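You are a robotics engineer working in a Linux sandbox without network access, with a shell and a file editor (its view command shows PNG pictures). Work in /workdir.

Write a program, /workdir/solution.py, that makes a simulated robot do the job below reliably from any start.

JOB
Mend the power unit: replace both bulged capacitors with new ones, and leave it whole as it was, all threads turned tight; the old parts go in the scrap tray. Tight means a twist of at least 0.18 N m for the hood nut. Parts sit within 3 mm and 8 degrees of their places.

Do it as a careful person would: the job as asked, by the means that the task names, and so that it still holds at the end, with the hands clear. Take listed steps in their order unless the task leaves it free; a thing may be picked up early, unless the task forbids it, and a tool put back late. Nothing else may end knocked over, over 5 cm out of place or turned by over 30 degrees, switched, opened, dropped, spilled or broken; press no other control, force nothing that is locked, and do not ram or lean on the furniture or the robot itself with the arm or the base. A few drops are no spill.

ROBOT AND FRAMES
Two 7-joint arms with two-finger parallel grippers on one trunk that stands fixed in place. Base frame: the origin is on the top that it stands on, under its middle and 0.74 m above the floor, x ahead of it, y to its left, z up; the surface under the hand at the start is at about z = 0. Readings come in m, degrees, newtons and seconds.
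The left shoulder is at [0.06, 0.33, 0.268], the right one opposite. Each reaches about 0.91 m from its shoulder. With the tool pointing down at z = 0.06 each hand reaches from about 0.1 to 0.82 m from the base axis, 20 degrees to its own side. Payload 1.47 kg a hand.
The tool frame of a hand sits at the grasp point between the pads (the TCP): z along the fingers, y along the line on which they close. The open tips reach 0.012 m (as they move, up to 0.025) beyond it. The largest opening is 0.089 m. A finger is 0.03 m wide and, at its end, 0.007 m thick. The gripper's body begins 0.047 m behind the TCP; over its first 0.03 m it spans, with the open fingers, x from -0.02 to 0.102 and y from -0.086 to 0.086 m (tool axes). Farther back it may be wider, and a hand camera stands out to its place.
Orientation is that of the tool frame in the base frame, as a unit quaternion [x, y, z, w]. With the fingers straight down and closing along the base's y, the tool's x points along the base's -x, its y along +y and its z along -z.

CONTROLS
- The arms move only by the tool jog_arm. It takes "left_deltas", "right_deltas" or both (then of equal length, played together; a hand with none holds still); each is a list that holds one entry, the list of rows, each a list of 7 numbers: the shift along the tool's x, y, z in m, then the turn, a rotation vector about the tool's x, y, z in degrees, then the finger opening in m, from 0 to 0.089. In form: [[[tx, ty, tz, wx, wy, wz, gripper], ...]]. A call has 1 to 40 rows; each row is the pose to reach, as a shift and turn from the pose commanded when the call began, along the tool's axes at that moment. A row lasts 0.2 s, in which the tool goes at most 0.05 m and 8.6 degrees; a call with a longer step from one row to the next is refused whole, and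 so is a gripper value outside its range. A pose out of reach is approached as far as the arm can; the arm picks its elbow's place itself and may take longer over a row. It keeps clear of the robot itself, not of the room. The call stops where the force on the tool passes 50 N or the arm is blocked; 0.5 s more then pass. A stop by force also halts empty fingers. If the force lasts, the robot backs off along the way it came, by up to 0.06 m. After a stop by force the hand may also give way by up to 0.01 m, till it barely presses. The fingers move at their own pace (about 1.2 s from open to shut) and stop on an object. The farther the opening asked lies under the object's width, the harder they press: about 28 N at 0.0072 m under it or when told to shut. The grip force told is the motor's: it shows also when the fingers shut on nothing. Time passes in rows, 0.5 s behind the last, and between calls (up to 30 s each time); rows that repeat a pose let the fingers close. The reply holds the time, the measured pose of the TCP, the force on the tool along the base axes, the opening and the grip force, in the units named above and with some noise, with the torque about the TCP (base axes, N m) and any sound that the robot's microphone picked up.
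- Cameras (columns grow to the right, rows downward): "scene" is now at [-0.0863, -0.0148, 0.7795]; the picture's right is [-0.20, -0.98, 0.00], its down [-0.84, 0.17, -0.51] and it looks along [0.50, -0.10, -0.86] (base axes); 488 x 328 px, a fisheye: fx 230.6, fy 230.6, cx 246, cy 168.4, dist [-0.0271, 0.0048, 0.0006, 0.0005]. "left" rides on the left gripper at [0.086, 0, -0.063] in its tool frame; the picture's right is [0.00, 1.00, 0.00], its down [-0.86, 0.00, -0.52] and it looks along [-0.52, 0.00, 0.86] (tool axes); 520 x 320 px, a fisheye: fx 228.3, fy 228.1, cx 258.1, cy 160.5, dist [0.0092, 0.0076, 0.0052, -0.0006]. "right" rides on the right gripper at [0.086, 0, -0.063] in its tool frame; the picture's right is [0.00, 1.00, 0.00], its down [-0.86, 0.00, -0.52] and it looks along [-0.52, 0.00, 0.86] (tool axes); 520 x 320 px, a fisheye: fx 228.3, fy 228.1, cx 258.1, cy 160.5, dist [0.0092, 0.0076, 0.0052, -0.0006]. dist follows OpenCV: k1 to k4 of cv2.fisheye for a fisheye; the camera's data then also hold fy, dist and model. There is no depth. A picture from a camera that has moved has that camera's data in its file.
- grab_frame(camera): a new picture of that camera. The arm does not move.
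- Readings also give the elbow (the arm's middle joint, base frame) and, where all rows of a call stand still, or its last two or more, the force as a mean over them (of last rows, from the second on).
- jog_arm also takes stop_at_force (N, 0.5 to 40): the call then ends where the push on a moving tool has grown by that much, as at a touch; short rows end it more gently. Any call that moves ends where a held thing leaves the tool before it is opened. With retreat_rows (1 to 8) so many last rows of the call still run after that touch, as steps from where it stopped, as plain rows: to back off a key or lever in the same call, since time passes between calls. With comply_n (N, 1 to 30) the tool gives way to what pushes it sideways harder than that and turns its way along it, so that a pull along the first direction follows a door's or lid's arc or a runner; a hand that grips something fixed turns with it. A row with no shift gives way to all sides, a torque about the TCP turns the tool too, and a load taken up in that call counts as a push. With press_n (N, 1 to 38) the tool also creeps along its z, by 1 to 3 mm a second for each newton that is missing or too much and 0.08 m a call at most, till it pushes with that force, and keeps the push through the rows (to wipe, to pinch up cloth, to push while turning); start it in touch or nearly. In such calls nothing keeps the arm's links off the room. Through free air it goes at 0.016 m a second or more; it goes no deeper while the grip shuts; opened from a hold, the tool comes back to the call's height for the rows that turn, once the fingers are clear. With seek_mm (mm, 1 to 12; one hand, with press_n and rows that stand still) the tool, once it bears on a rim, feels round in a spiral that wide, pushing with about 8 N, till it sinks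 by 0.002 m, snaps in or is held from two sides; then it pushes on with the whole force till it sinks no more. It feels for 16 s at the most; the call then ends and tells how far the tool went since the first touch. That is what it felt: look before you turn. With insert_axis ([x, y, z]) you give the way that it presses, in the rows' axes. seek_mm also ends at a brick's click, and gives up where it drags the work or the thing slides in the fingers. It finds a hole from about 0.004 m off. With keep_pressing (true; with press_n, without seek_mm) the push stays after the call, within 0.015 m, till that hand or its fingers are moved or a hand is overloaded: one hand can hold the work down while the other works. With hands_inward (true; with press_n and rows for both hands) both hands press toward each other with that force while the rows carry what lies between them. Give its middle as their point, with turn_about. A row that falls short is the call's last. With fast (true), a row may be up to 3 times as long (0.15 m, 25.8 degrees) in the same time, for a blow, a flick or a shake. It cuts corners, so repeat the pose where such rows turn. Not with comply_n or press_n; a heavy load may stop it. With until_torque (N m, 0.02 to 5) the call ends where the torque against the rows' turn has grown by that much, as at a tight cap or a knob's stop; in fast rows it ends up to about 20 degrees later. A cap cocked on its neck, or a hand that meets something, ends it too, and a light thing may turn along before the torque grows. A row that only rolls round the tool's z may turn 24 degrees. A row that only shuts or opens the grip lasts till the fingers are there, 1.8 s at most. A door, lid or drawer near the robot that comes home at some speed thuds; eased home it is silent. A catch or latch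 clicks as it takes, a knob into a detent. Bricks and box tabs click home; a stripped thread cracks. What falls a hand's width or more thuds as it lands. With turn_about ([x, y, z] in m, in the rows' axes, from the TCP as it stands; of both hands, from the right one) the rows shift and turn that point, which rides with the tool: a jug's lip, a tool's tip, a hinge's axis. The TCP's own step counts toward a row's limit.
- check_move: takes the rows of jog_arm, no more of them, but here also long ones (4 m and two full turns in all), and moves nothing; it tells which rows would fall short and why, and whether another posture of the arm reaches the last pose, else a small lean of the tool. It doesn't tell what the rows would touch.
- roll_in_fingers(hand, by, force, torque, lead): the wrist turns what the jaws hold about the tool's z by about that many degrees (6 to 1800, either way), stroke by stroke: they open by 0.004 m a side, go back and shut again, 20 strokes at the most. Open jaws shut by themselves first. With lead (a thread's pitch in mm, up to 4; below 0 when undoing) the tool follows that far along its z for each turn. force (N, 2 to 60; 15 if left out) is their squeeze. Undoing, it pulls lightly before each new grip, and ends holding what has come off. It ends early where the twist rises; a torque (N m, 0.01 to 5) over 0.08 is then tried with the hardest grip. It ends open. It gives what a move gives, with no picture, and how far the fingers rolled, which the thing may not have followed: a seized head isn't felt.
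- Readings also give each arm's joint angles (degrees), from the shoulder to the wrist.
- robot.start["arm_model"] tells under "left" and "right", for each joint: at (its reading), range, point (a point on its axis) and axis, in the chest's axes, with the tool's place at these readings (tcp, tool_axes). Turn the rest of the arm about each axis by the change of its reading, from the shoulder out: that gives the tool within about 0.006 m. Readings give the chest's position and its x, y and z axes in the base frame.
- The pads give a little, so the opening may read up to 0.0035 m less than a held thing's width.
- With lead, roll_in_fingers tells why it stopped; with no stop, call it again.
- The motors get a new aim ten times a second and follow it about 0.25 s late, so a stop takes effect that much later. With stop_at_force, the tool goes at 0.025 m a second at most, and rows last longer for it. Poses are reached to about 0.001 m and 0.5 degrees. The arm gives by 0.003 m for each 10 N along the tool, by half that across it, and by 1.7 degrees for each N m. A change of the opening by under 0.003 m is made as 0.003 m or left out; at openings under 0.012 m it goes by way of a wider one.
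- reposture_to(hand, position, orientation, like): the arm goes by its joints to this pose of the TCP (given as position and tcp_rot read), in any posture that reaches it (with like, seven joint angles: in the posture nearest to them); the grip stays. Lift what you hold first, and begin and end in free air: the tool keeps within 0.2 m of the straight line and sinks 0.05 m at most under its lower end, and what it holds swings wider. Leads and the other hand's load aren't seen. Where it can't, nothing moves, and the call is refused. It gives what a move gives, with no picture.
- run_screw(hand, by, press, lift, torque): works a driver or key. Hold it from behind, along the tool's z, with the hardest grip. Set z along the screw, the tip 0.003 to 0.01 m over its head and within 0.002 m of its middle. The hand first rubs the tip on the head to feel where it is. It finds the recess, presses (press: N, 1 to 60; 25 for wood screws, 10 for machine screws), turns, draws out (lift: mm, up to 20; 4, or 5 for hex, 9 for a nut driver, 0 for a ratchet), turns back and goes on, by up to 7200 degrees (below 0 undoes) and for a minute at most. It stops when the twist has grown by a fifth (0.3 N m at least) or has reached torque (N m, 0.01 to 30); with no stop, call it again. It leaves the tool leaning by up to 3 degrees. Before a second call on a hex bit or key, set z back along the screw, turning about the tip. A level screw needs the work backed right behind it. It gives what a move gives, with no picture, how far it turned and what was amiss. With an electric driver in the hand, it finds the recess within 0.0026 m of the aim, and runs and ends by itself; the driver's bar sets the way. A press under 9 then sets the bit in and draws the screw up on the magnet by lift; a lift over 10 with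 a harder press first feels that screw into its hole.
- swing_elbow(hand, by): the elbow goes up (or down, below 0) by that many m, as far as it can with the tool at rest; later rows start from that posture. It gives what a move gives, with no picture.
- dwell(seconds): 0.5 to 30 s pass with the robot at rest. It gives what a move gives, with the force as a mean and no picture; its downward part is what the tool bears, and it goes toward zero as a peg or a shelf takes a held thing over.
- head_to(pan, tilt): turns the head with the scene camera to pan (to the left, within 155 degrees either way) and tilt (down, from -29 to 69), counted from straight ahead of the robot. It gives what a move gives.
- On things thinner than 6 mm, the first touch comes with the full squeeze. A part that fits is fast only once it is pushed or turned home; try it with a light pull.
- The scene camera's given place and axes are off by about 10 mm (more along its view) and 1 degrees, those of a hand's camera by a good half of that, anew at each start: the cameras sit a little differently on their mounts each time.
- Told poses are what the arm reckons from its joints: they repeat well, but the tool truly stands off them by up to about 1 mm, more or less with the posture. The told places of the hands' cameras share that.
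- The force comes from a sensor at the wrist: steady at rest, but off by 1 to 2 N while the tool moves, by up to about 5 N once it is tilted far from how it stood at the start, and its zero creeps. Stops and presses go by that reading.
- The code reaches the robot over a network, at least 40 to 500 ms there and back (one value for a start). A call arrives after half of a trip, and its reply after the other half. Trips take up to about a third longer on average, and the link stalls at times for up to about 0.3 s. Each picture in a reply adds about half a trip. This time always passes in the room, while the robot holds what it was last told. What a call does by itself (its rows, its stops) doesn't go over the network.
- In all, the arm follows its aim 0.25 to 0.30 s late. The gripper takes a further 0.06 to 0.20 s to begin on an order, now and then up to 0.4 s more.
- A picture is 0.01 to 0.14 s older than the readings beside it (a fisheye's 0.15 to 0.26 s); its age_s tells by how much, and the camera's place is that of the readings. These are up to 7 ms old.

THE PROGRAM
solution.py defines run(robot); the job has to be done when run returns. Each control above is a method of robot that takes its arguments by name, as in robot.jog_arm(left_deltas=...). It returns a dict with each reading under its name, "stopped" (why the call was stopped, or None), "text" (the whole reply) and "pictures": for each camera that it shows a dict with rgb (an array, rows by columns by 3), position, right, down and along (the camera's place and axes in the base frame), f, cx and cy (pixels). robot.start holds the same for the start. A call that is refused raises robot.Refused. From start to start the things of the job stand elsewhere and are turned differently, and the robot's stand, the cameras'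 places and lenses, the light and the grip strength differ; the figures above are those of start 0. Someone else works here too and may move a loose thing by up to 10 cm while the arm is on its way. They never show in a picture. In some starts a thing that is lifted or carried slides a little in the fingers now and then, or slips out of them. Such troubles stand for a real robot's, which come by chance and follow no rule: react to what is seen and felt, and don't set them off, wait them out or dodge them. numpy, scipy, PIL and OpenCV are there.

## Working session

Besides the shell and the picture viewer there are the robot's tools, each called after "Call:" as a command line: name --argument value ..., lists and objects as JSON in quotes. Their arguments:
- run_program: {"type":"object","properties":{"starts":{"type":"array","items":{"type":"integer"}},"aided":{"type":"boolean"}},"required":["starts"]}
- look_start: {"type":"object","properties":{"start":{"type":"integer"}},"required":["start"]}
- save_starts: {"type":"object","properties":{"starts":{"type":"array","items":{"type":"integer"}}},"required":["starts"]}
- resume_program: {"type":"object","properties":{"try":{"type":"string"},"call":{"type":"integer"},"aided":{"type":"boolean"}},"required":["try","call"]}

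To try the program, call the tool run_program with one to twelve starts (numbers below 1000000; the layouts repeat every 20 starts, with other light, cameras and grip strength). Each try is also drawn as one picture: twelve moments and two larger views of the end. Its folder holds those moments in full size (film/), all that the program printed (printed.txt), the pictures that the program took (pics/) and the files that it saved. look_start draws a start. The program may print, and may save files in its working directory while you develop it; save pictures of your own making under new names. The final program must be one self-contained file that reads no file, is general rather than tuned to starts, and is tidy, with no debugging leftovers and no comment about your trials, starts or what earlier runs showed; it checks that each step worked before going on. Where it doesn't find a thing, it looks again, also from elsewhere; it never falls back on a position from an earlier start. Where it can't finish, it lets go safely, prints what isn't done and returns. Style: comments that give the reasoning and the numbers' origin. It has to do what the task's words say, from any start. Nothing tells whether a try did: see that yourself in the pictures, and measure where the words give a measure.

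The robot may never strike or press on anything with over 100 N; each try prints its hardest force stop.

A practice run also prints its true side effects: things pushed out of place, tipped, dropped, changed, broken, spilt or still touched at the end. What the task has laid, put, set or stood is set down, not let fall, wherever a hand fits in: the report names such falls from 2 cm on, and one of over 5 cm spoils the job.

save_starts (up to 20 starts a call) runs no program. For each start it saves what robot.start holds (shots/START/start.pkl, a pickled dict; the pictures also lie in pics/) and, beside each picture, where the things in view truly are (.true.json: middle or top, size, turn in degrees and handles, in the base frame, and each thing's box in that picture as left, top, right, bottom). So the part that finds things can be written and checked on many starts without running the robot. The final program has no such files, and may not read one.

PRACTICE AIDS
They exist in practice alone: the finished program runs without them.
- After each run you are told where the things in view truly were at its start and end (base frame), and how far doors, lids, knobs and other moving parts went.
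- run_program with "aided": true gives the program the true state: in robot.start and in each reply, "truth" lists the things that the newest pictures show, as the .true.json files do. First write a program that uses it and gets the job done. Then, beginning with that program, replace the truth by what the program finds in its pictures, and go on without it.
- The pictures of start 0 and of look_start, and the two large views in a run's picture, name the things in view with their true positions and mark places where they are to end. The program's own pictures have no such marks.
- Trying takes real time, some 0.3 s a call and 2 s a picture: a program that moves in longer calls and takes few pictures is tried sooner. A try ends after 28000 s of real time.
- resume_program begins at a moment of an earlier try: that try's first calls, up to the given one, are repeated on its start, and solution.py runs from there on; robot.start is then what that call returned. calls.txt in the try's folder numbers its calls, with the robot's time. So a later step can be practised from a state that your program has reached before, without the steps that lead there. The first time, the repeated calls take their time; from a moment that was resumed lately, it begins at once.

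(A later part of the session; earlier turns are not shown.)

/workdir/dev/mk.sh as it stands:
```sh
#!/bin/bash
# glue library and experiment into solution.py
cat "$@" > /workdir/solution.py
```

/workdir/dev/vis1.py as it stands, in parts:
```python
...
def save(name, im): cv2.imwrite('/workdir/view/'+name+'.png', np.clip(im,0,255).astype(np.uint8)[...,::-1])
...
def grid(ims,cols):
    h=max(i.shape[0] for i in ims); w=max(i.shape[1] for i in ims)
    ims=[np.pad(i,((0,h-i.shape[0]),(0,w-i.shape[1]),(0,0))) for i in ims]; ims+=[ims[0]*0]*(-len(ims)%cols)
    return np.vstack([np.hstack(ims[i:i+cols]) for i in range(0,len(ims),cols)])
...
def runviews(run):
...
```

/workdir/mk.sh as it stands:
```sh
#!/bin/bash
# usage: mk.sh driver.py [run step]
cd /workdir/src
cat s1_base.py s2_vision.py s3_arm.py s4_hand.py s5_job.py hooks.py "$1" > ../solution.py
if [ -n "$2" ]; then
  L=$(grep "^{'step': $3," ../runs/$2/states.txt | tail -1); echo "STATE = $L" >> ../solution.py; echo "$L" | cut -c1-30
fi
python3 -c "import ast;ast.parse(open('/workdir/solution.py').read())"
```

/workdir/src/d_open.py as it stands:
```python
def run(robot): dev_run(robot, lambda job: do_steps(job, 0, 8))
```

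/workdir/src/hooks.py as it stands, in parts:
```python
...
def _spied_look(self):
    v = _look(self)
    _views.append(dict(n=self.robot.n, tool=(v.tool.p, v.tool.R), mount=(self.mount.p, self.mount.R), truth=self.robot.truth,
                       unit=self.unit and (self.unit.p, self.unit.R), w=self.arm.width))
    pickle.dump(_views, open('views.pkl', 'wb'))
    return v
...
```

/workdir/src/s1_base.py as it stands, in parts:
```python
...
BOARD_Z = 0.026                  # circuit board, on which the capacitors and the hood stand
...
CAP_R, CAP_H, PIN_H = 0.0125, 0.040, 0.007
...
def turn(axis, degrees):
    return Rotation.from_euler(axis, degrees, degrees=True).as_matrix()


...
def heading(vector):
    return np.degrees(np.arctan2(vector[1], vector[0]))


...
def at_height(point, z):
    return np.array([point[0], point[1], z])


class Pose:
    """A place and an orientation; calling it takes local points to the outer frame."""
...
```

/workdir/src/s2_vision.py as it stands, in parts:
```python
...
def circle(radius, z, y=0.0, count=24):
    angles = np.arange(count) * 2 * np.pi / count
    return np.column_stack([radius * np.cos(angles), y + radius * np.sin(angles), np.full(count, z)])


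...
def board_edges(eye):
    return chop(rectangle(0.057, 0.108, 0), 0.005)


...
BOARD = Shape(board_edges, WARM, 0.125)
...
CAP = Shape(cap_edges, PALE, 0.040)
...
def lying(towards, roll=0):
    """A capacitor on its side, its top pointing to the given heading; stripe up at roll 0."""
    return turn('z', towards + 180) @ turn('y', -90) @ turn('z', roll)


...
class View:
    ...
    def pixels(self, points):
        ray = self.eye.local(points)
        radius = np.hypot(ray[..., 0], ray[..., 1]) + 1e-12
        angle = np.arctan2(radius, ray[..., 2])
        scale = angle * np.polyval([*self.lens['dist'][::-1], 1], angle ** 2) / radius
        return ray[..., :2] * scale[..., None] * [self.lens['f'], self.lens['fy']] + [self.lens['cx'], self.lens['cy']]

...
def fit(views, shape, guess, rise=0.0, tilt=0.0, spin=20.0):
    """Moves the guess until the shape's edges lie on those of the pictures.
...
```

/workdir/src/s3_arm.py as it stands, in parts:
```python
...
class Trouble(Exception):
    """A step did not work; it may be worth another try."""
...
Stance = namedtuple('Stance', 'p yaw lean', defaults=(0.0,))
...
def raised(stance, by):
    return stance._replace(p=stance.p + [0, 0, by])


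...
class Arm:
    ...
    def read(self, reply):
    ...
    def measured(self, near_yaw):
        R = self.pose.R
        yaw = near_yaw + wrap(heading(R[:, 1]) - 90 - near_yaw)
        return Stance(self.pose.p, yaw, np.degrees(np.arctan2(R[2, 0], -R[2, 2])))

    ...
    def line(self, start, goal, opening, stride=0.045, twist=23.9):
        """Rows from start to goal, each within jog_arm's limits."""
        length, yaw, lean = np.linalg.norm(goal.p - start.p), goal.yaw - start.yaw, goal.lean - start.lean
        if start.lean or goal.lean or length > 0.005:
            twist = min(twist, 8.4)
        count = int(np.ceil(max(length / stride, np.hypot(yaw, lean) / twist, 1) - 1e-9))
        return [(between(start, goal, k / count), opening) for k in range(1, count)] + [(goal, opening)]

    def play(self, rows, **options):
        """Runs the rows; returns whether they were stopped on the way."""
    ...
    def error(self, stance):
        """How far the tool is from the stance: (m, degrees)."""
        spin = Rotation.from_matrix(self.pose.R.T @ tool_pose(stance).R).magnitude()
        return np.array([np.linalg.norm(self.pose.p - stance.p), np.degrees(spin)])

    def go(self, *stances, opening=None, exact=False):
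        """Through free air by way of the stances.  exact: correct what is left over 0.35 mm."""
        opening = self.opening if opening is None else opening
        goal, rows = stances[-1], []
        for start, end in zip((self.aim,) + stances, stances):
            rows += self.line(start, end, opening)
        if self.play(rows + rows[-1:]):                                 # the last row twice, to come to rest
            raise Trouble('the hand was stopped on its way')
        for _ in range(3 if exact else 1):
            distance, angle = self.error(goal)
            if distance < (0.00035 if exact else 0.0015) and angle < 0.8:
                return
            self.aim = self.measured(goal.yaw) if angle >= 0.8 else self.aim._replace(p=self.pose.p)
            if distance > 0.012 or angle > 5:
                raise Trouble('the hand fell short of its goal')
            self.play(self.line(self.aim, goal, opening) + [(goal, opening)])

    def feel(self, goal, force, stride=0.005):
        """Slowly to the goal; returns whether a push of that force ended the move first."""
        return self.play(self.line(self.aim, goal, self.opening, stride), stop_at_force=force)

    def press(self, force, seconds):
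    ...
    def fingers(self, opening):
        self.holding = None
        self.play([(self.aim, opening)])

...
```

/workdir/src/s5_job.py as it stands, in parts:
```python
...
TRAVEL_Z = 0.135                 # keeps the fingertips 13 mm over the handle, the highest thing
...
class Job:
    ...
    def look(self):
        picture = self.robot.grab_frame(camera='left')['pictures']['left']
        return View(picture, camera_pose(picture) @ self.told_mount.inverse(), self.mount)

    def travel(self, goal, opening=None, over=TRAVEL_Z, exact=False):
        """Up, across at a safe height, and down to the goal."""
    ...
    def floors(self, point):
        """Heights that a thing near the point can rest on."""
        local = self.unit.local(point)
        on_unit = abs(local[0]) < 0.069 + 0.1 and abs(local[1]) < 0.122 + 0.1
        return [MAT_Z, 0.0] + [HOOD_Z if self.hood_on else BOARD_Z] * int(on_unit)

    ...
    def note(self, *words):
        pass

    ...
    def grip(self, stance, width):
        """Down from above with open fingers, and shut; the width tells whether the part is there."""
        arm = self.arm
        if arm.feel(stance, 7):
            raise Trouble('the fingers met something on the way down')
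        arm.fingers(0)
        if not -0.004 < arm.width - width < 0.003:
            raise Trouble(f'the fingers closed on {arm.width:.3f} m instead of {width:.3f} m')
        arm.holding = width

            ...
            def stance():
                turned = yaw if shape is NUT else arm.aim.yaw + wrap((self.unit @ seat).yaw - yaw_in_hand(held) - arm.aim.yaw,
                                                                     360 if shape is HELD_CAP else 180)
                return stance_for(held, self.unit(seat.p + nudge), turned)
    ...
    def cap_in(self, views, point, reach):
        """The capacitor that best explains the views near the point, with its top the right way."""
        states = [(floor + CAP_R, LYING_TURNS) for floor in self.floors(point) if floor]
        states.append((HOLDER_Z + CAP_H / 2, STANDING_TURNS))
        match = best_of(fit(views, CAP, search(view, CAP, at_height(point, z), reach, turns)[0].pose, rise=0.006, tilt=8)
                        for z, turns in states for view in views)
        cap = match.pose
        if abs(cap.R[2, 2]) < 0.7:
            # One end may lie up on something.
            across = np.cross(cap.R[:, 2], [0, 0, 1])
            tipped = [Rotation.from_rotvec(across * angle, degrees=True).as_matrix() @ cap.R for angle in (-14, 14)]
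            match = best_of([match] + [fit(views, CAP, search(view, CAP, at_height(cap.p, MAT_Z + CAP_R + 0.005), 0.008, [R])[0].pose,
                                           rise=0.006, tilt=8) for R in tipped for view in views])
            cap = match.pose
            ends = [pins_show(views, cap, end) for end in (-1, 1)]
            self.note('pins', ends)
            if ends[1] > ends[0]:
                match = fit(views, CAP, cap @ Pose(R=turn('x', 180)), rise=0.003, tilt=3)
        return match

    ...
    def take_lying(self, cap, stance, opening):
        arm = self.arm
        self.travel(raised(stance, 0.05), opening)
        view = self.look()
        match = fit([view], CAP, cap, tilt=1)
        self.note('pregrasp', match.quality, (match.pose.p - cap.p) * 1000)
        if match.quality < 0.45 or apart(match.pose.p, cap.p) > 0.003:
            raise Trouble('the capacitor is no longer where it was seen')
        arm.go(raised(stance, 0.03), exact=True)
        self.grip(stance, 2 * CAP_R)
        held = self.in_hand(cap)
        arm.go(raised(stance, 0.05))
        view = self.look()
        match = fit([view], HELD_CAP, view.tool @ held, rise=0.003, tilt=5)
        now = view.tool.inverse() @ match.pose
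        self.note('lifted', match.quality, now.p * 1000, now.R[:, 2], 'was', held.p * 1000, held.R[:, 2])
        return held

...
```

View /workdir/view/a.png

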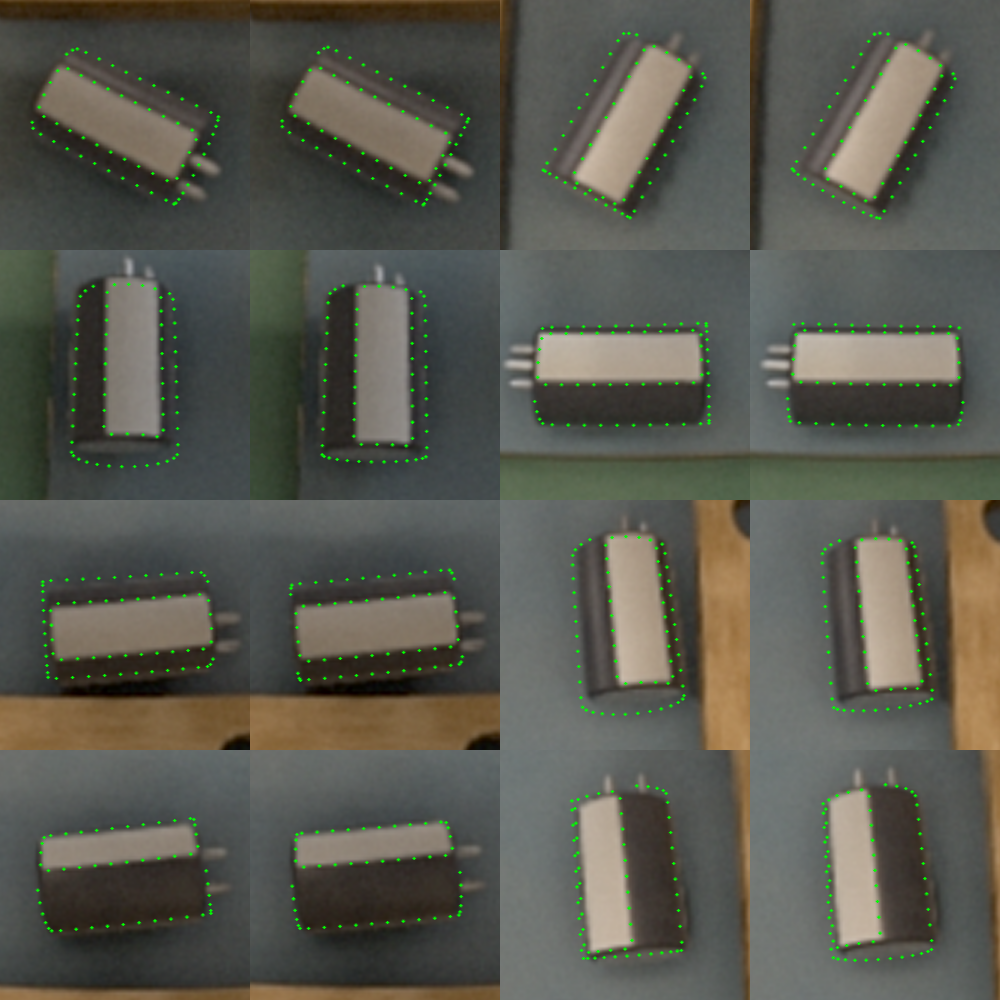

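```bash
cd /workdir; cat > dev/ed.py <<'E'
def sub(f, old, new, count=1):
    p='/workdir/src/'+f; s=open(p).read()
    assert s.count(old)>=1, ('missing', old[:60])
    assert count!=1 or s.count(old)==1, ('ambiguous', old[:60])
    open(p,'w').write(s.replace(old,new))
def cut(f, a, b, new):
    p='/workdir/src/'+f; s=open(p).read()
    assert s.count(a)==1, ('start', s.count(a), a[:60])
    i=s.index(a); j=s.index(b,i+1) if b else len(s)
    open(p,'w').write(s[:i]+new+s[j:])
E
python3 - <<'E'
exec(open('/workdir/dev/ed.py').read())
cut('s3_arm.py','    def go(self','    def feel(','''    def go(self, *stances, opening=None, exact=False):
        """Through free air by way of the stances.  exact: correct even half a millimetre."""
        opening = self.opening if opening is None else opening
        goal, rows = stances[-1], []
        for start, end in zip((self.aim,) + stances, stances):
            rows += self.line(start, end, opening)
        if self.play(rows + rows[-1:]):                                 # the last row twice, to come to rest
            raise Trouble('the hand was stopped on its way')
        distance, angle = self.error(goal)
        if distance > 0.0015 or angle > 0.8:
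            self.aim = self.measured(goal.yaw)
            if distance > 0.012 or angle > 5:
                raise Trouble('the hand fell short of its goal')
        elif exact and distance > 0.0005:
            # The joints' play adds to a short move, so only part of the error is made up.
            self.aim = goal._replace(p=goal.p + 0.6 * (self.pose.p - goal.p))
        else:
            return
        self.play(self.line(self.aim, goal, opening) + [(goal, opening)])

''')
sub('s5_job.py','''        if arm.feel(stance, 7):
            raise Trouble('the fingers met something on the way down')
        arm.fingers(0)''','''        if arm.feel(stance, 7) and arm.pose.p[2] > stance.p[2] + 0.004:
            raise Trouble('the fingers met something on the way down')
        arm.fingers(0)''')
sub('s5_job.py','''        self.travel(raised(stance, 0.05), opening)
        view = self.look()
        match = fit([view], CAP, cap, tilt=1)''','''        self.travel(Stance(at_height(cap.p, TRAVEL_Z), stance.yaw), opening)
        arm.go(raised(stance, 0.05))
        view = self.look()
        match = fit([view], CAP, cap, tilt=1)''')
sub('s5_job.py','''            cap = match.pose
            ends = [pins''','''            cap = match.pose
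            if abs(cap.R[2, 2]) < np.sin(np.radians(10)):
                # A smaller slope cannot be told from above, and nothing here is thin enough to cause it.
                floor = min(self.floors(cap.p), key=lambda floor: abs(floor + CAP_R - cap.p[2]))
                flat = lying(heading(cap.R[:, 2]), -heading(cap.R[2]))
                self.note('free', match.quality, cap.p * 1000, cap.R[:, 2])
                cap = fit(views, CAP, Pose(at_height(cap.p, floor + CAP_R), flat)).pose
                match = match._replace(pose=cap)
            ends = [pins''')
sub('s5_job.py',"cap @ Pose(R=turn('x', 180)), rise=0.003, tilt=3)","cap @ Pose(R=turn('x', 180)))._replace(quality=match.quality)")
sub('hooks.py',"    pickle.dump(_views, open('views.pkl', 'wb'))","    pickle.dump(_views, open('views.pkl', 'wb'))")
E
./mk.sh d_open.py
```

```text
(no output)
```

Call:
run_program --starts '[41,44,58]' --aided true

```text
start 41: the program ran to its end; ended at 284 s after 103 calls; force stops 0; side effects: none; picture: runs/013_start41/film.png
truly, at the start (base frame, m): vented hood middle [0.399, 0.05, 0.062], turned -90.0 degrees; capacitor middle [0.269, -0.13, 0.02], turned -45.0 degrees; capacitor middle [0.319, -0.21, 0.041], turned -90.0 degrees; hood nut middle [0.399, 0.148, 0.083], turned -90.0 degrees; hood nut middle [0.399, -0.048, 0.083], turned -90.0 degrees; scrap top [0.397, -0.24, 0.012], turned -95.0 degrees; scrap tray middle [0.397, -0.24, 0.02], turned -95.0 degrees; power unit leaflet middle [0.635, 0.05, 0.141], turned -90.0 degrees; power unit middle [0.399, 0.05, 0.05], turned -90.0 degrees; power job board middle [0.474, 0.05, 0.012], turned -90.0 degrees; caddy leaflet middle [0.529, -0.6, 0.133], turned -90.0 degrees
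truly, at the end (base frame, m): clamp bar middle [0.393, 0.348, 0.012], turned 0.0 degrees; vented hood middle [0.394, 0.249, 0.043], turned 0.0 degrees; capacitor middle [0.269, -0.131, 0.02], turned -45.0 degrees; capacitor middle [0.399, 0.072, 0.043], turned -90.0 degrees; capacitor middle [0.319, -0.21, 0.041], turned -90.0 degrees; capacitor middle [0.399, -0.016, 0.043], turned -90.0 degrees; hood nut middle [0.444, 0.383, 0.015], turned 90.0 degrees; bulged capacitor middle [0.399, 0.116, 0.043], turned -90.0 degrees; bulged capacitor middle [0.399, 0.028, 0.043], turned -90.0 degrees; scrap top [0.397, -0.24, 0.012], turned -95.0 degrees; power unit middle [0.399, 0.05, 0.05], turned -90.0 degrees; power job board middle [0.474, 0.05, 0.012], turned -90.0 degrees; power unit leaflet middle [0.635, 0.05, 0.141], turned -90.0 degrees; pocket torch middle [0.085, -0.635, 0.048], turned -86.0 degrees; scrap tray middle [0.397, -0.24, 0.02], turned -95.0 degrees; valve carton middle [0.015, -0.635, 0.038], turned -86.0 degrees
END Trouble the unit is not where it was 283.7 ['tell: the unit is not where it was', '<run_path>.Trouble: the unit is not where it was', '', 'During handling of the above exception, another exception occurred:', '', '<run_path>.Trouble: the unit is not where it was']

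start 44: the program ran to its end; ended at 1215 s after 293 calls; force stops 0; side effects: none; picture: runs/013_start44/film.png
truly, at the start (base frame, m): vented hood middle [0.399, 0.1, 0.062], turned -90.0 degrees; capacitor middle [0.251, -0.112, 0.02], turned 134.0 degrees; capacitor middle [0.355, -0.181, 0.021], turned 127.0 degrees; hood nut middle [0.399, 0.198, 0.083], turned -90.0 degrees; hood nut middle [0.399, 0.002, 0.083], turned -90.0 degrees; scrap top [0.434, -0.135, 0.012], turned -90.0 degrees; power unit middle [0.399, 0.1, 0.05], turned -90.0 degrees; scrap tray middle [0.434, -0.135, 0.02], turned -90.0 degrees; power job board middle [0.474, 0.1, 0.012], turned -90.0 degrees; power unit leaflet middle [0.635, 0.1, 0.141], turned -90.0 degrees
truly, at the end (base frame, m): vented hood middle [0.398, 0.099, 0.062], turned -90.0 degrees; capacitor middle [0.251, -0.112, 0.02], turned 134.0 degrees; capacitor middle [0.354, -0.181, 0.021], turned 127.0 degrees; hood nut middle [0.342, 0.435, 0.015], turned 89.0 degrees; scrap top [0.434, -0.135, 0.012], turned -90.0 degrees; scrap tray middle [0.434, -0.135, 0.02], turned -90.0 degrees; power job board middle [0.474, 0.1, 0.012], turned -90.0 degrees; pocket torch middle [0.085, -0.585, 0.048], turned -86.0 degrees; screen cloth middle [0.293, -0.686, 0.02], its own corners [[0.177, -0.641, 0.001], [0.224, -0.76, 0.001], [0.358, -0.703, 0.001], [0.304, -0.585, 0.001]], 20% lying open; valve carton middle [0.015, -0.585, 0.038], turned -86.0 degrees; power unit leaflet middle [0.635, 0.1, 0.141], turned -90.0 degrees; caddy leaflet middle [0.529, -0.55, 0.133], turned -90.0 degrees
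END Trouble the hand fell short of its goal 1214.7 ['take off: the hand fell short of its goal', 'take off: the hand fell short of its goal', 'take off: the hand fell short of its goal', 'take off: the hand fell short of its goal', '<run_path>.Trouble: the hand fell short of its goal']

start 58: the program ran to its end; ended at 427 s after 104 calls; force stops 0; side effects: none; picture: runs/013_start58/film.png
truly, at the start (base frame, m): vented hood middle [0.349, 0.05, 0.062], turned -90.0 degrees; capacitor middle [0.202, -0.157, 0.02], turned 28.0 degrees; capacitor middle [0.264, -0.249, 0.025], turned -111.0 degrees; hood nut middle [0.349, 0.148, 0.083], turned -90.0 degrees; hood nut middle [0.349, -0.048, 0.083], turned -90.0 degrees; scrap top [0.384, -0.185, 0.012], turned -90.0 degrees; scrap tray middle [0.384, -0.185, 0.02], turned -90.0 degrees; power unit middle [0.349, 0.05, 0.05], turned -90.0 degrees; power unit leaflet middle [0.585, 0.05, 0.141], turned -90.0 degrees; power job board middle [0.424, 0.05, 0.012], turned -90.0 degrees; caddy leaflet middle [0.479, -0.6, 0.133], turned -90.0 degrees
truly, at the end (base frame, m): vented hood middle [0.349, 0.05, 0.062], turned -90.0 degrees; capacitor middle [0.202, -0.157, 0.02], turned 28.0 degrees; capacitor middle [0.264, -0.249, 0.025], turned -109.0 degrees; hood nut middle [0.293, 0.386, 0.015], turned 89.0 degrees; scrap top [0.384, -0.185, 0.012], turned -90.0 degrees; pocket torch middle [0.035, -0.635, 0.048], turned -86.0 degrees; screen cloth middle [0.243, -0.736, 0.02], its own corners [[0.127, -0.691, 0.001], [0.174, -0.81, 0.001], [0.308, -0.753, 0.001], [0.254, -0.635, 0.001]], 20% lying open; caddy leaflet middle [0.479, -0.6, 0.133], turned -90.0 degrees; valve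 carton middle [-0.035, -0.635, 0.038], turned -86.0 degrees; power unit middle [0.349, 0.05, 0.05], turned -90.0 degrees
END Trouble the hand fell short of its goal 426.5 ['take off: the hand fell short of its goal', '<run_path>.Trouble: the hand fell short of its goal', '', 'During handling of the above exception, another exception occurred:', '', '<run_path>.Trouble: the hand fell short of its goal']
```

```bash
cd /workdir; cat > dev/lg.sh <<'E'
#!/bin/bash
# compact log view: lg.sh run [from [to]]
sed -e 's/left joints allow a turn about the tool.s z of: \[[^]]*\]//; s/right joints allow.*//' -e 's/  */ /g' -e 's/, / /g' -e "s/{'stop_at_force': \([0-9.]*\)}/sf\1/" -e 's/STOP stopped in row \([0-9]*\) (left hand): the force on the tool changed by as much as was asked.\{0,8\}/TOUCH r\1/' -e 's/ lean=-\?0\.[0-2]//' /workdir/runs/$1/log.txt | grep -v '^ *\[[0-9]*\] t=[0-9.]* pic' | grep -v '^ *File\|~~\|^  *[a-z]\|^$\|^During' | awk -v a="${2:-0}" -v b="${3:-99999}" '{ if (match($0,/^ *\[[0-9]+\]/)) { n=substr($0,RSTART,RLENGTH); gsub(/[^0-9]/,"",n); n+=0 } if (n>=a+0 && n<=b+0) print }' | { if [ -z "$Q" ]; then sed 's/ q=\[[^]]*\]//'; else cat; fi; } | cut -c1-${W:-260}
E
dev/lg.sh 013_start41 12
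```

```text
 [12] t=30.7 l21 p=[344.1 409.1 219.6] yaw=-269.9 F=[-0.3 -0.1 -0.4] Tz=0.0 w=0.0887 
 [14] t=33.4 l8 p=[398.4 146. 134.7] yaw=89.8 F=[-0.1 -0.4 -0.1] Tz=-0.01 w=0.0394 
* unit 0.62 [ 0.09 0.46 -0. ] 0.02426
 [16] t=34.9 l2 p=[398.9 146.3 124.6] yaw=90.0 F=[-0.1 -0.1 -0.3] Tz=0.0 w=0.0394 
 [17] t=36.4 l4 sf7 p=[399. 146.2 104.9] yaw=90.0 F=[0.0 -0.1 -0.3] Tz=0.0 w=0.0394 
 [18] t=42.5 l21 p=[399.2 146.9 105.4] yaw=-54.0 F=[0.1 2.9 0.8] Tz=-0.03 w=0.0258 
 [19] t=50.3 l30 p=[398.9 147.2 105.7] yaw=-54.2 F=[0.5 2.8 -0.2] Tz=-0.01 w=0.0258 
 [20] t=58.4 l30 p=[398.9 147.2 107. ] yaw=-54.3 F=[0.5 2.8 0.1] Tz=-0.02 w=0.0258 
 [21] t=66.6 l30 p=[399.1 146.9 107.5] yaw=-54.4 F=[-0.5 3.3 0.5] Tz=-0.02 w=0.0258 
 [22] t=74.3 l30 p=[398.8 147.4 108.7] yaw=-54.3 F=[-0.1 3.1 0.4] Tz=-0.03 w=0.0258 
 [23] t=82.1 l30 p=[399. 147.2 110. ] yaw=-54.4 F=[-0.3 2.7 0.5] Tz=-0.03 w=0.0258 
 [24] t=90.0 l30 p=[398.8 146.8 111.1] yaw=-54.3 F=[-0.1 0.8 -0.2] Tz=0.0 w=0.0258 
 [25] t=91.6 l4 sf5 p=[399. 146.6 116.5] yaw=-54.4 F=[-0.8 0.4 -0.7] Tz=0.0 w=0.0258 
 [26] t=92.7 l2 sf12 p=[399.3 146.4 123.4] yaw=-54.4 F=[-0.2 -0.3 -0.7] Tz=-0.01 w=0.0258 
 [27] t=99.5 l30 p=[343.7 383.7 47.7] yaw=-269.8 F=[-0.1 0.0 -0.7] Tz=-0.01 w=0.0258 
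 [28] t=101.8 l12 sf3.5 p=[344.4 383.2 36. ] yaw=-269.8 F=[0.2 -0.5 -0.1] Tz=0.0 w=0.0258 TOUCH r8
* laid nut 0.0005
 [29] t=103.1 l1 p=[344.3 383.2 36. ] yaw=-269.8 F=[0.0 -0.1 -0.2] Tz=0.0 w=0.0401 
 [30] t=104.5 l3 p=[343.5 383.9 85.7] yaw=-269.8 F=[0.0 0.2 -0.1] Tz=0.0 w=0.0401 
== 3 undo the nuts 104.5
 [31] t=106.5 l6 p=[444.1 408.9 220.5] yaw=90.0 F=[-0.1 -0.1 -0.3] Tz=-0.01 w=0.0401 
 [33] t=110.2 l12 p=[398.9 -50.2 134.9] yaw=90.0 F=[-0.2 0.0 -0.2] Tz=0.0 w=0.0401 
* unit 0.48 [-0.38 -0.55 -0. ] 0.002037
 [35] t=111.7 l2 p=[398.9 -49.1 124.1] yaw=-269.8 F=[-0.1 0.0 -0.1] Tz=0.0 w=0.0401 
 [36] t=112.8 l2 p=[399.7 -50.3 124.1] yaw=90.0 F=[0.0 0.0 -0.2] Tz=0.0 w=0.0401 
 [37] t=114.4 l4 sf7 p=[400.1 -50.2 104.5] yaw=-269.8 F=[0.2 -0.5 -0.4] Tz=0.0 w=0.0401 
 [38] t=120.6 l21 p=[398.9 -49.5 105.7] yaw=-63.4 F=[-2.4 1.8 0.7] Tz=-0.04 w=0.0275 
 [39] t=128.4 l30 p=[398.3 -48.7 106.3] yaw=-63.3 F=[-1.9 3.1 0.9] Tz=-0.02 w=0.0258 
 [40] t=136.5 l30 p=[399.3 -50.2 106.7] yaw=-63.5 F=[0.4 -0.3 -2.3] Tz=-0.02 w=0.0258 
 [41] t=145.1 l30 p=[399.2 -50. 108.1] yaw=-63.5 F=[-0.6 0.6 -0.6] Tz=-0.02 w=0.0258 
 [42] t=153.2 l30 p=[399.2 -50. 109.2] yaw=-63.3 F=[-0.7 0.5 -0.7] Tz=0.0 w=0.0258 
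 [43] t=161.2 l30 p=[399.2 -49.9 109.7] yaw=-63.6 F=[-2.6 1.3 0.5] Tz=0.02 w=0.0258 
 [44] t=169.1 l30 p=[399.3 -50.2 110.6] yaw=-63.3 F=[-0.2 0.0 -0.7] Tz=0.0 w=0.0258 
 [45] t=170.7 l4 sf5 p=[399.3 -49.8 117.3] yaw=-63.5 F=[0.1 -0.3 -0.6] Tz=0.0 w=0.0258 
 [46] t=171.8 l2 sf12 p=[399.4 -49.6 123.6] yaw=-63.5 F=[0.0 -0.2 -0.9] Tz=0.0 w=0.0258 
 [47] t=178.3 l29 p=[443.4 383.6 47.8] yaw=-269.8 F=[0.2 -0.2 -0.8] Tz=0.0 w=0.0258 
 [48] t=180.6 l12 sf3.5 p=[444.2 383.5 35.7] yaw=-269.8 F=[0.0 0.2 0.3] Tz=0.01 w=0.0258 TOUCH r8
* laid nut 0.0002
 [49] t=182.0 l1 p=[444.2 383.5 35.6] yaw=-269.8 F=[0.1 0.1 -0.1] Tz=0.0 w=0.0401 
 [50] t=183.3 l3 p=[444.3 383.1 85.6] yaw=-269.8 F=[-0.3 0.0 -0.2] Tz=-0.01 w=0.0401 
== 4 take the hood off 183.3
 [51] t=185.5 l7 p=[393.3 278.1 220.3] yaw=-269.8 F=[0.0 0.0 -0.5] Tz=-0.01 w=0.0401 
 [53] t=187.8 l6 p=[399.4 107.4 134.9] yaw=-269.9 F=[0.1 0.0 -0.3] Tz=-0.01 w=0.0401 
 [55] t=207.8 l3 p=[399.3 48.4 145.4] yaw=-269.9 F=[0.0 0.0 0.0] Tz=0.0 w=0.0401 
* pick hood 0.76 [399.14 48.24 76.93] 0.02041
 [57] t=209.4 l2 p=[399.3 47.8 130.2] yaw=-269.9 F=[-0.3 0.1 0.0] Tz=0.0 w=0.0401 
 [58] t=210.5 l2 p=[399.3 47.8 130.2] yaw=-269.9 F=[-0.3 0.1 -0.1] Tz=0.0 w=0.0401 
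 [59] t=212.3 l5 sf7 p=[398.6 48.5 105.3] yaw=-269.9 F=[-0.1 -0.1 -0.1] Tz=0.0 w=0.0401 
 [60] t=213.8 l1 p=[398.7 48.4 104.2] yaw=-269.9 F=[0.0 -0.4 0.0] Tz=0.02 w=0.016 
 [61] t=217.6 l15 sf12 p=[399.1 48.1 175. ] yaw=-269.9 F=[-0.2 -0.2 -2.7] Tz=0.0 w=0.016 
 [62] t=221.3 l15 p=[393.6 253.3 98.2] yaw=-179.9 F=[-0.2 -0.1 -2.6] Tz=0.01 w=0.016 
 [63] t=223.7 l12 sf3.5 p=[393.7 253.3 86.1] yaw=-180.0 F=[-0.2 -0.1 -2.3] Tz=-0.01 w=0.016 TOUCH r8
* laid hood -0.0001753
 [64] t=225.3 l1 p=[393.9 253.4 86.2] yaw=-180.0 F=[-0.1 -0.2 0.0] Tz=-0.01 w=0.0394 
 [65] t=226.6 l3 p=[393.5 253.3 135.8] yaw=-180.0 F=[0.1 -0.1 0.0] Tz=0.0 w=0.0394 
== 5 take the clamp bar off 226.6
 [66] t=229.8 l12 p=[394.1 371.8 219.8] yaw=89.8 F=[0.0 0.2 -0.3] Tz=0.0 w=0.0394 
 [68] t=232.5 l8 p=[398.8 107.1 135.3] yaw=90.0 F=[-0.1 0.2 0.0] Tz=0.0 w=0.0394 
 [70] t=242.4 l4 p=[399.3 46.8 134.4] yaw=-269.8 F=[0.0 -0.2 -0.4] Tz=0.0 w=0.0316 
* pick clamp bar 0.86 [399.22 48.33 74.79] -0.00879
 [72] t=243.9 l2 p=[399.2 48.2 118.5] yaw=-269.8 F=[0.1 0.0 -0.3] Tz=0.0 w=0.0316 
 [73] t=245.7 l5 sf7 p=[398.7 48.4 93.8] yaw=-269.8 F=[-0.2 0.0 -0.3] Tz=0.0 w=0.0316 
 [74] t=247.2 l1 p=[398.7 48.4 93.8] yaw=-269.8 F=[-0.2 0.1 -0.2] Tz=-0.01 w=0.016 
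 [75] t=249.2 l6 sf12 p=[399.3 48.5 122.9] yaw=90.0 F=[-0.4 -0.1 -0.6] Tz=-0.01 w=0.016 
 [76] t=252.9 l15 p=[393.6 346.1 46.6] yaw=-179.7 F=[-0.2 0.0 -0.5] Tz=0.0 w=0.016 
 [77] t=255.2 l12 sf3.5 p=[393.4 346.8 35. ] yaw=-179.7 F=[-0.1 0.2 -0.3] Tz=0.01 w=0.016 TOUCH r8
* laid clamp bar -5.206e-06
 [78] t=256.6 l1 p=[394.9 348.2 37. ] yaw=-179.5 lean=0.3 F=[-1.2 4.0 5.7] Tz=-0.04 w=0.0316 
 [79] t=257.9 l3 p=[393.8 346.3 85. ] yaw=-179.5 F=[-0.2 0.2 -0.3] Tz=0.0 w=0.0323 
== 6 tell the bulged capacitors 257.9
 [80] t=261.5 l14 p=[399.1 -1.4 169.8] yaw=-270.0 F=[-0.3 0.1 -0.1] Tz=-0.01 w=0.0323 
 [82] t=263.8 l3 p=[410.5 75.2 170.1] yaw=-269.8 F=[-0.3 0.0 -0.2] Tz=0.0 w=0.0323 
 [84] t=265.5 l3 p=[409.7 -15. 169.7] yaw=-269.8 F=[0.0 0.2 -0.1] Tz=0.0 w=0.0323 
 [86] t=267.6 l3 p=[411. 74.9 169.8] yaw=-269.8 F=[-0.1 0.2 -0.1] Tz=0.0 w=0.0323 
 [88] t=269.4 l3 p=[411. -15.4 170. ] yaw=-269.9 F=[-0.1 0.1 -0.1] Tz=0.0 w=0.0323 
 [90] t=271.7 l4 p=[410.5 75. 169.8] yaw=-269.8 F=[-0.3 0.0 -0.1] Tz=-0.01 w=0.0323 
tell: the unit is not where it was
 [92] t=273.6 l3 p=[410.7 -15. 169.9] yaw=-269.9 F=[-0.2 0.0 -0.3] Tz=0.0 w=0.0323 
 [94] t=275.8 l3 p=[410.4 74.5 170.1] yaw=-269.8 F=[-0.2 -0.1 -0.4] Tz=-0.01 w=0.0323 
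 [96] t=277.5 l3 p=[410.1 -15.7 170.2] yaw=-269.9 F=[0.0 -0.1 0.0] Tz=0.01 w=0.0323 
 [98] t=279.6 l3 p=[409.8 74.3 170. ] yaw=-269.8 F=[-0.3 -0.1 -0.3] Tz=0.0 w=0.0323 
 [100] t=281.3 l3 p=[410.3 -15.9 169.6] yaw=-269.9 F=[0.0 0.0 0.0] Tz=0.0 w=0.0323 
 [102] t=283.7 l4 p=[410.2 76.2 170.1] yaw=-269.8 F=[0.0 0.1 -0.1] Tz=0.0 w=0.0323 
Traceback (most recent call last):
<run_path>.Trouble: the unit is not where it was
Traceback (most recent call last):
<run_path>.Trouble: the unit is not where it was
END Trouble the unit is not where it was 283.7
```

```bash
cd /workdir; Q=1 dev/lg.sh 013_start58 50 70; Q=1 dev/lg.sh 013_start44 50 62;  cat > dev/t2.py <<'E'
exec(open('/workdir/dev/vis1.py').read())
V=runviews('013_start41'); u=V[69].unit
ims=[]
for n in (69,71,81,83):
    v=V[n]; im=np.clip(255*(v.rgb/255)**0.7,0,255).astype(np.uint8); im=cv2.resize(im,None,fx=1.3,fy=1.3,interpolation=cv2.INTER_CUBIC)
    p=u@Pose([0,0,BOARD_Z])
    for a in v.pixels(p(board_edges(0).mean(1))): cv2.circle(im,tuple(int(x*1.3*16+2) for x in a),12,(255,0,255),-1,cv2.LINE_AA,4)
    ims.append(im); print(n,fit([v],BOARD,p).quality)
save('a',grid(ims,2))
E
python3 dev/t2.py
```

```text
 [50] t=192.6 l1 p=[393. 385.2 35.7] yaw=-270.0 F=[-0.3 -0.5 0.0] Tz=-0.01 w=0.04 q=[ 76 -82 -88 149 -84 84 -45] 
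 [51] t=194.1 l3 p=[392.7 385.5 85.4] yaw=-269.9 F=[-0.3 -0.2 0.3] Tz=-0.01 w=0.04 q=[ 75 -81 -79 148 -76 88 -46] 
== 4 take the hood off 194.1
 [52] t=196.3 l7 p=[343. 280.3 219.7] yaw=-269.9 F=[-0.5 -0.4 0.3] Tz=-0.01 w=0.04 q=[ 85 -73 -52 146 -49 95 -31] 
 [54] t=198.9 l6 p=[348.7 109.5 135.1] yaw=-269.9 F=[-0.2 -0.6 0.5] Tz=-0.01 w=0.04 q=[118 -53 -74 142 -54 70 -10] 
 [56] t=218.7 l4 p=[347.8 232.9 135.4] yaw=-269.9 F=[-0.6 -0.3 0.1] Tz=-0.01 w=0.04 q=[ 91 -66 -66 152 -58 79 -25] 
 [58] t=224.5 l7 p=[349.2 1.6 170. ] yaw=-269.8 F=[-0.7 -0.5 0.3] Tz=-0.01 w=0.04 q=[143 -44 -82 126 -47 70 -6] 
 [60] t=236.6 l4 p=[348.4 109.8 135.1] yaw=-269.8 F=[-0.2 -0.3 0.4] Tz=-0.01 w=0.04 q=[118 -52 -74 142 -54 69 -11] 
 [62] t=241.9 l4 p=[349.1 -13.8 135.4] yaw=-269.9 F=[0.1 -0.2 0.2] Tz=-0.01 w=0.04 q=[149 -44 -89 126 -50 66 -4] 
 [64] t=247.7 l6 p=[348.1 202.3 170.1] yaw=-269.8 F=[-0.1 -0.4 0.2] Tz=-0.01 w=0.04 q=[ 97 -63 -62 148 -52 81 -22] 
 [66] t=259.9 l4 p=[348.4 110.7 135.3] yaw=-269.8 F=[-0.1 -0.5 0.1] Tz=-0.01 w=0.04 q=[118 -52 -74 142 -54 69 -11] 
 [68] t=264.9 l2 p=[348.4 117.1 135. ] yaw=-269.8 F=[-0.3 -0.2 0.5] Tz=-0.01 w=0.04 q=[116 -52 -73 143 -54 70 -12] 
 [70] t=269.9 l2 p=[328.9 102. 169.9] yaw=-269.8 F=[-0.1 -0.3 0.0] Tz=-0.01 w=0.04 q=[116 -52 -66 142 -49 74 -10] 
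 [50] t=198.7 l1 p=[442.5 433.8 36.7] yaw=-244.2 lean=-0.3 F=[-0.1 -0.1 0.4] Tz=0.0 w=0.04 q=[ 124 -11 -140 144 -15 29 -68] 
 [51] t=200.2 l3 p=[442.4 433.8 86.3] yaw=-244.2 lean=-0.3 F=[0.0 -0.1 0.0] Tz=0.0 w=0.04 q=[ 119 0 -134 143 -1 37 -79] 
== 4 take the hood off 200.2
 [52] t=202.6 l7 p=[392.4 328.6 220.1] yaw=89.9 F=[0.0 -0.2 0.1] Tz=-0.01 w=0.04 q=[ 139 33 -144 143 21 67 -108] 
 [54] t=205.2 l6 p=[396.6 157.6 134.3] yaw=89.9 F=[0.0 0.1 0.2] Tz=-0.01 w=0.04 q=[ 140 22 -114 143 27 50 -84] 
 [55] t=206.5 l2 p=[397.3 159. 135.3] yaw=-270.0 F=[-0.1 0.0 0.2] Tz=0.0 w=0.04 q=[ 140 22 -114 142 27 51 -84] 
 [57] t=227.3 l4 p=[396.8 283.1 134.8] yaw=90.0 F=[0.0 -0.1 0.2] Tz=0.0 w=0.04 q=[ 139 26 -131 150 25 50 -102] 
 [59] t=233.3 l7 p=[397.2 51.1 170.5] yaw=89.9 F=[0.1 0.0 0.4] Tz=0.0 w=0.04 q=[133 20 -98 128 24 57 -69] 
 [61] t=245.0 l4 p=[396.5 159.3 135.4] yaw=89.9 F=[0.1 -0.2 0.3] Tz=0.0 w=0.04 q=[ 140 23 -115 143 28 51 -85] 
69 0.41984609184801197
71 0.4596364708751078
81 0.45742110338597175
83 0.47919873375250766
```

View /workdir/view/a.png

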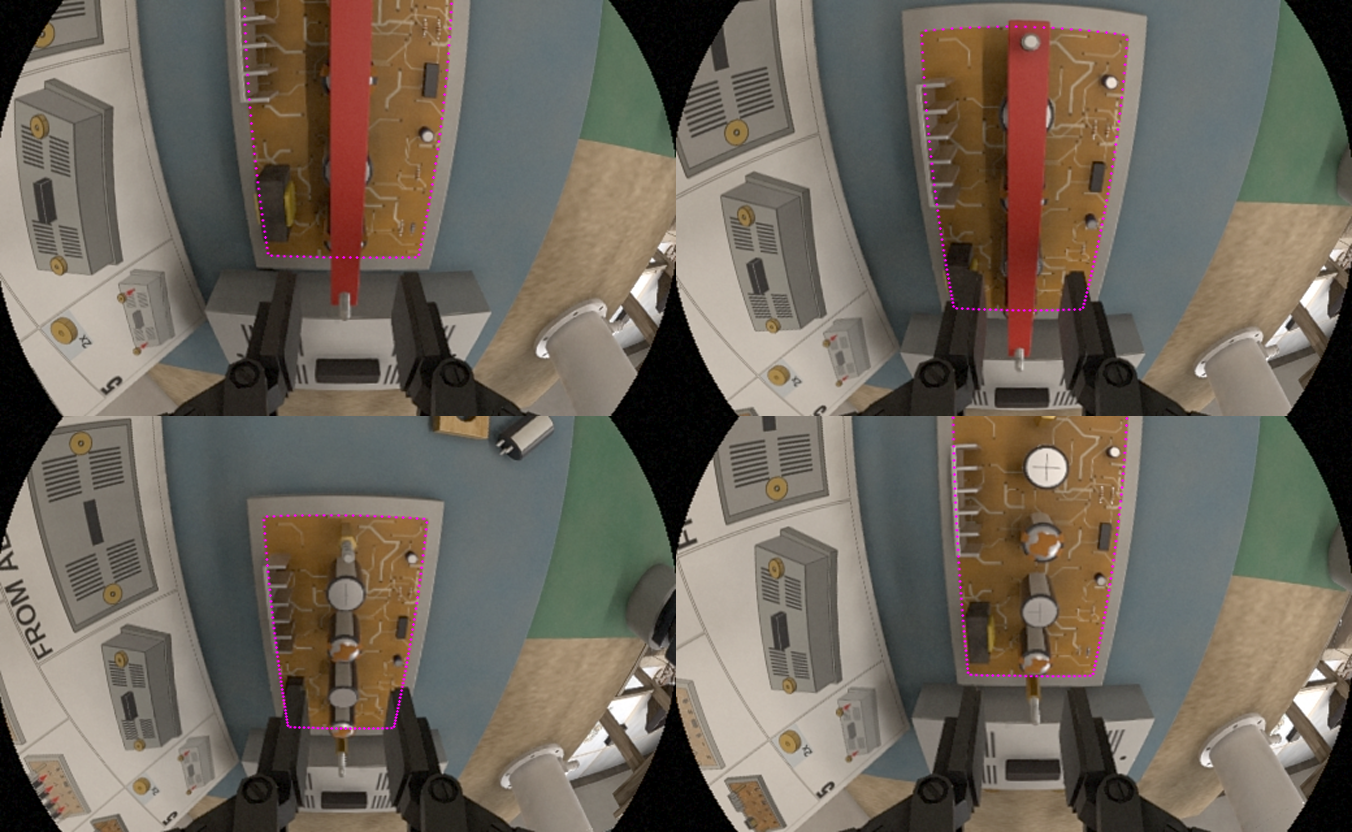

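```bash
cd /workdir; for r in 41 44 58; do echo $r; Q=1 dev/lg.sh 013_start$r 0 54 | grep -v 'sf\| l1 \| l30 p.*w=0.02[5-7]' | grep 'q=' | sed 's/F=.*q=/q=/; s/t=[0-9.]* //' | cut -c1-110; done
```

```text
41
 [1] r19 p=[ 199.9 -600.8 359.9] yaw=-90.1 q=[ 20 -61 -42 122 -38 108 -107] 
 [2] l12 p=[446.6 55.5 172. ] yaw=89.6 q=[ 28 5 7 121 -1 54 -55] 
 [4] l3 p=[366.1 56.5 171.2] yaw=89.7 q=[ 31 -7 10 135 1 52 -50] 
 [6] l12 p=[376. 5.7 171.9] yaw=-180.2 q=[ 30 1 16 126 0 54 46] 
 [8] l4 p=[376.4 106.5 171.7] yaw=-180.3 q=[ 25 -12 10 139 2 52 33] 
 [10] l10 p=[405.9 54.9 172. ] yaw=-105.2 q=[ 21 -1 17 128 0 53 113] 
 [12] l21 p=[344.1 409.1 219.6] yaw=-269.9 q=[ 28 -44 -36 148 -26 72 -81] 
 [14] l8 p=[398.4 146. 134.7] yaw=89.8 q=[ 50 -9 -21 142 -4 46 -58] 
 [16] l2 p=[398.9 146.3 124.6] yaw=90.0 q=[ 50 -7 -21 143 -4 44 -59] 
 [18] l21 p=[399.2 146.9 105.4] yaw=-54.0 q=[ 41 -5 -13 144 -2 40 156] 
 [30] l3 p=[343.5 383.9 85.7] yaw=-269.8 q=[ 39 -33 -55 162 -39 45 -72] 
 [31] l6 p=[444.1 408.9 220.5] yaw=90.0 q=[ 50 -27 -56 132 -24 66 -82] 
 [33] l12 p=[398.9 -50.2 134.9] yaw=90.0 q=[ 76 16 -30 116 10 51 -49] 
 [35] l2 p=[398.9 -49.1 124.1] yaw=-269.8 q=[ 76 16 -29 117 11 49 -49] 
 [36] l2 p=[399.7 -50.3 124.1] yaw=90.0 q=[ 76 17 -29 116 11 50 -49] 
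 [38] l21 p=[398.9 -49.5 105.7] yaw=-63.4 q=[105 33 -63 116 37 54 140] 
 [47] l29 p=[443.4 383.6 47.8] yaw=-269.8 q=[ 86 -56 -94 140 -69 62 -50] 
 [50] l3 p=[444.3 383.1 85.6] yaw=-269.8 q=[ 83 -54 -87 139 -63 66 -53] 
 [51] l7 p=[393.3 278.1 220.3] yaw=-269.8 q=[ 80 -53 -56 139 -42 80 -43] 
 [53] l6 p=[399.4 107.4 134.9] yaw=-269.9 q=[118 -30 -81 136 -37 55 -28] 
44
 [1] r16 p=[ 199.4 -600. 359.9] yaw=-90.2 q=[ 9 -54 -40 123 -32 102 -115] 
 [2] l12 p=[440.9 100.1 171.6] yaw=89.4 q=[ 43 -1 -12 127 0 54 -59] 
 [4] l3 p=[359.7 101.4 172. ] yaw=89.2 q=[ 45 -14 -7 141 -2 53 -52] 
 [6] l12 p=[369.8 50.8 172.1] yaw=-180.8 q=[ 38 -6 4 133 0 53 41] 
 [8] l4 p=[370.6 150.6 171.9] yaw=-180.8 q=[ 36 -17 -6 144 -2 53 31] 
 [10] l10 p=[400.1 100.7 171.8] yaw=-105.5 q=[ 29 -7 5 134 1 53 108] 
 [12] l21 p=[342.9 460.1 220.5] yaw=-269.8 q=[ 35 -50 -48 144 -36 77 -82] 
 [14] l8 p=[397. 197.3 135. ] yaw=89.7 q=[ 64 -17 -43 146 -16 47 -56] 
 [16] l2 p=[397.2 198.6 124.6] yaw=89.8 q=[ 65 -16 -44 147 -15 45 -57] 
 [17] l2 p=[397.8 197.5 125. ] yaw=89.8 q=[ 65 -16 -44 147 -15 45 -57] 
 [19] l21 p=[398.2 198.2 105.3] yaw=-54.8 q=[ 39 -9 -18 149 -5 40 150] 
 [31] l3 p=[342.1 434.3 86.4] yaw=90.0 q=[ 48 -50 -72 157 -58 60 -68] 
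 [32] l6 p=[442.7 459.3 220.5] yaw=-270.0 q=[ 64 -44 -68 128 -41 76 -75] 
 [34] l12 p=[397.1 0.6 134.8] yaw=89.8 q=[106 16 -64 124 18 50 -59] 
 [36] l2 p=[397.3 2.3 123.5] yaw=90.0 q=[104 17 -62 125 20 49 -60] 
 [37] l2 p=[396.3 0.8 124.4] yaw=89.8 q=[104 17 -62 125 20 49 -60] 
 [39] l20 p=[396.6 2.7 105.5] yaw=-51.3 lean=0.4 q=[119 56 -87 122 61 71 132] 
 [48] l27 p=[442.7 434.1 47.9] yaw=-244.3 lean=-0.3 q=[ 124 -8 -140 144 -11 30 -71] 
 [51] l3 p=[442.4 433.8 86.3] yaw=-244.2 lean=-0.3 q=[ 119 0 -134 143 -1 37 -79] 
 [52] l7 p=[392.4 328.6 220.1] yaw=89.9 q=[ 139 33 -144 143 21 67 -108] 
 [54] l6 p=[396.6 157.6 134.3] yaw=89.9 q=[ 140 22 -114 143 27 50 -84] 
58
 [1] r17 p=[ 199.6 -600.4 359.9] yaw=-90.1 q=[ 29 -68 -42 120 -42 114 -100] 
 [2] l12 p=[385.7 52.6 171.5] yaw=89.8 q=[ 52 -4 -11 131 -1 53 -49] 
 [4] l3 p=[305.1 52.6 172.2] yaw=89.8 q=[ 54 -15 -6 142 -2 53 -40] 
 [6] l12 p=[315.4 3.3 171.9] yaw=-180.3 q=[ 46 -6 6 134 1 53 51] 
 [8] l4 p=[315.8 103.2 171.8] yaw=-180.5 q=[ 46 -21 -4 147 -2 54 42] 
 [10] l10 p=[345.9 53.3 172. ] yaw=-105.4 q=[ 36 -10 8 137 2 53 117] 
 [12] l21 p=[292.3 410.4 219.4] yaw=-269.8 lean=0.3 q=[ 42 -70 -43 153 -40 90 -66] 
 [14] l8 p=[347.8 148.2 135.3] yaw=90.0 q=[ 80 -25 -48 150 -24 50 -39] 
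 [16] l2 p=[347.9 148.3 124.8] yaw=-269.8 q=[ 81 -24 -49 151 -24 48 -39] 
 [17] l2 p=[348.3 148.7 124.5] yaw=-269.8 q=[ 81 -23 -49 151 -24 47 -39] 
 [19] l21 p=[349. 148.8 105.3] yaw=-73.0 q=[ 51 -14 -19 153 -7 40 145] 
 [20] l30 p=[349.1 148.5 105.7] yaw=-73.2 q=[ 49 -13 -17 153 -6 40 144] 
 [21] l30 p=[349.1 148.1 106.9] yaw=-73.2 q=[ 51 -14 -20 153 -7 41 144] 
 [28] l28 p=[292.8 385.6 47.7] yaw=-269.8 q=[ 48 -68 -79 168 -75 71 -54] 
 [31] l3 p=[292.7 385.3 85.6] yaw=-269.7 q=[ 46 -71 -68 167 -65 76 -56] 
 [32] l6 p=[393.5 410.7 220.4] yaw=-269.8 q=[ 65 -60 -59 137 -48 87 -60] 
 [34] l12 p=[348.5 -47.8 135.5] yaw=-269.8 q=[ 166 -22 -110 122 -26 53 -18] 
 [36] l2 p=[348.9 -47.4 125. ] yaw=-269.7 q=[ 167 -24 -110 123 -28 52 -16] 
 [37] l2 p=[348.9 -47.4 125. ] yaw=-269.7 q=[ 167 -24 -110 123 -28 52 -16] 
 [39] l23 p=[349. -48.2 105.2] yaw=-101.3 q=[ 171 -24 -116 124 -29 49 152] 
 [48] l25 p=[392.7 384.9 46.9] yaw=-270.0 q=[ 76 -82 -86 149 -82 85 -46] 
 [51] l3 p=[392.7 385.5 85.4] yaw=-269.9 q=[ 75 -81 -79 148 -76 88 -46] 
 [52] l7 p=[343. 280.3 219.7] yaw=-269.9 q=[ 85 -73 -52 146 -49 95 -31] 
 [54] l6 p=[348.7 109.5 135.1] yaw=-269.9 q=[118 -53 -74 142 -54 70 -10] 
```

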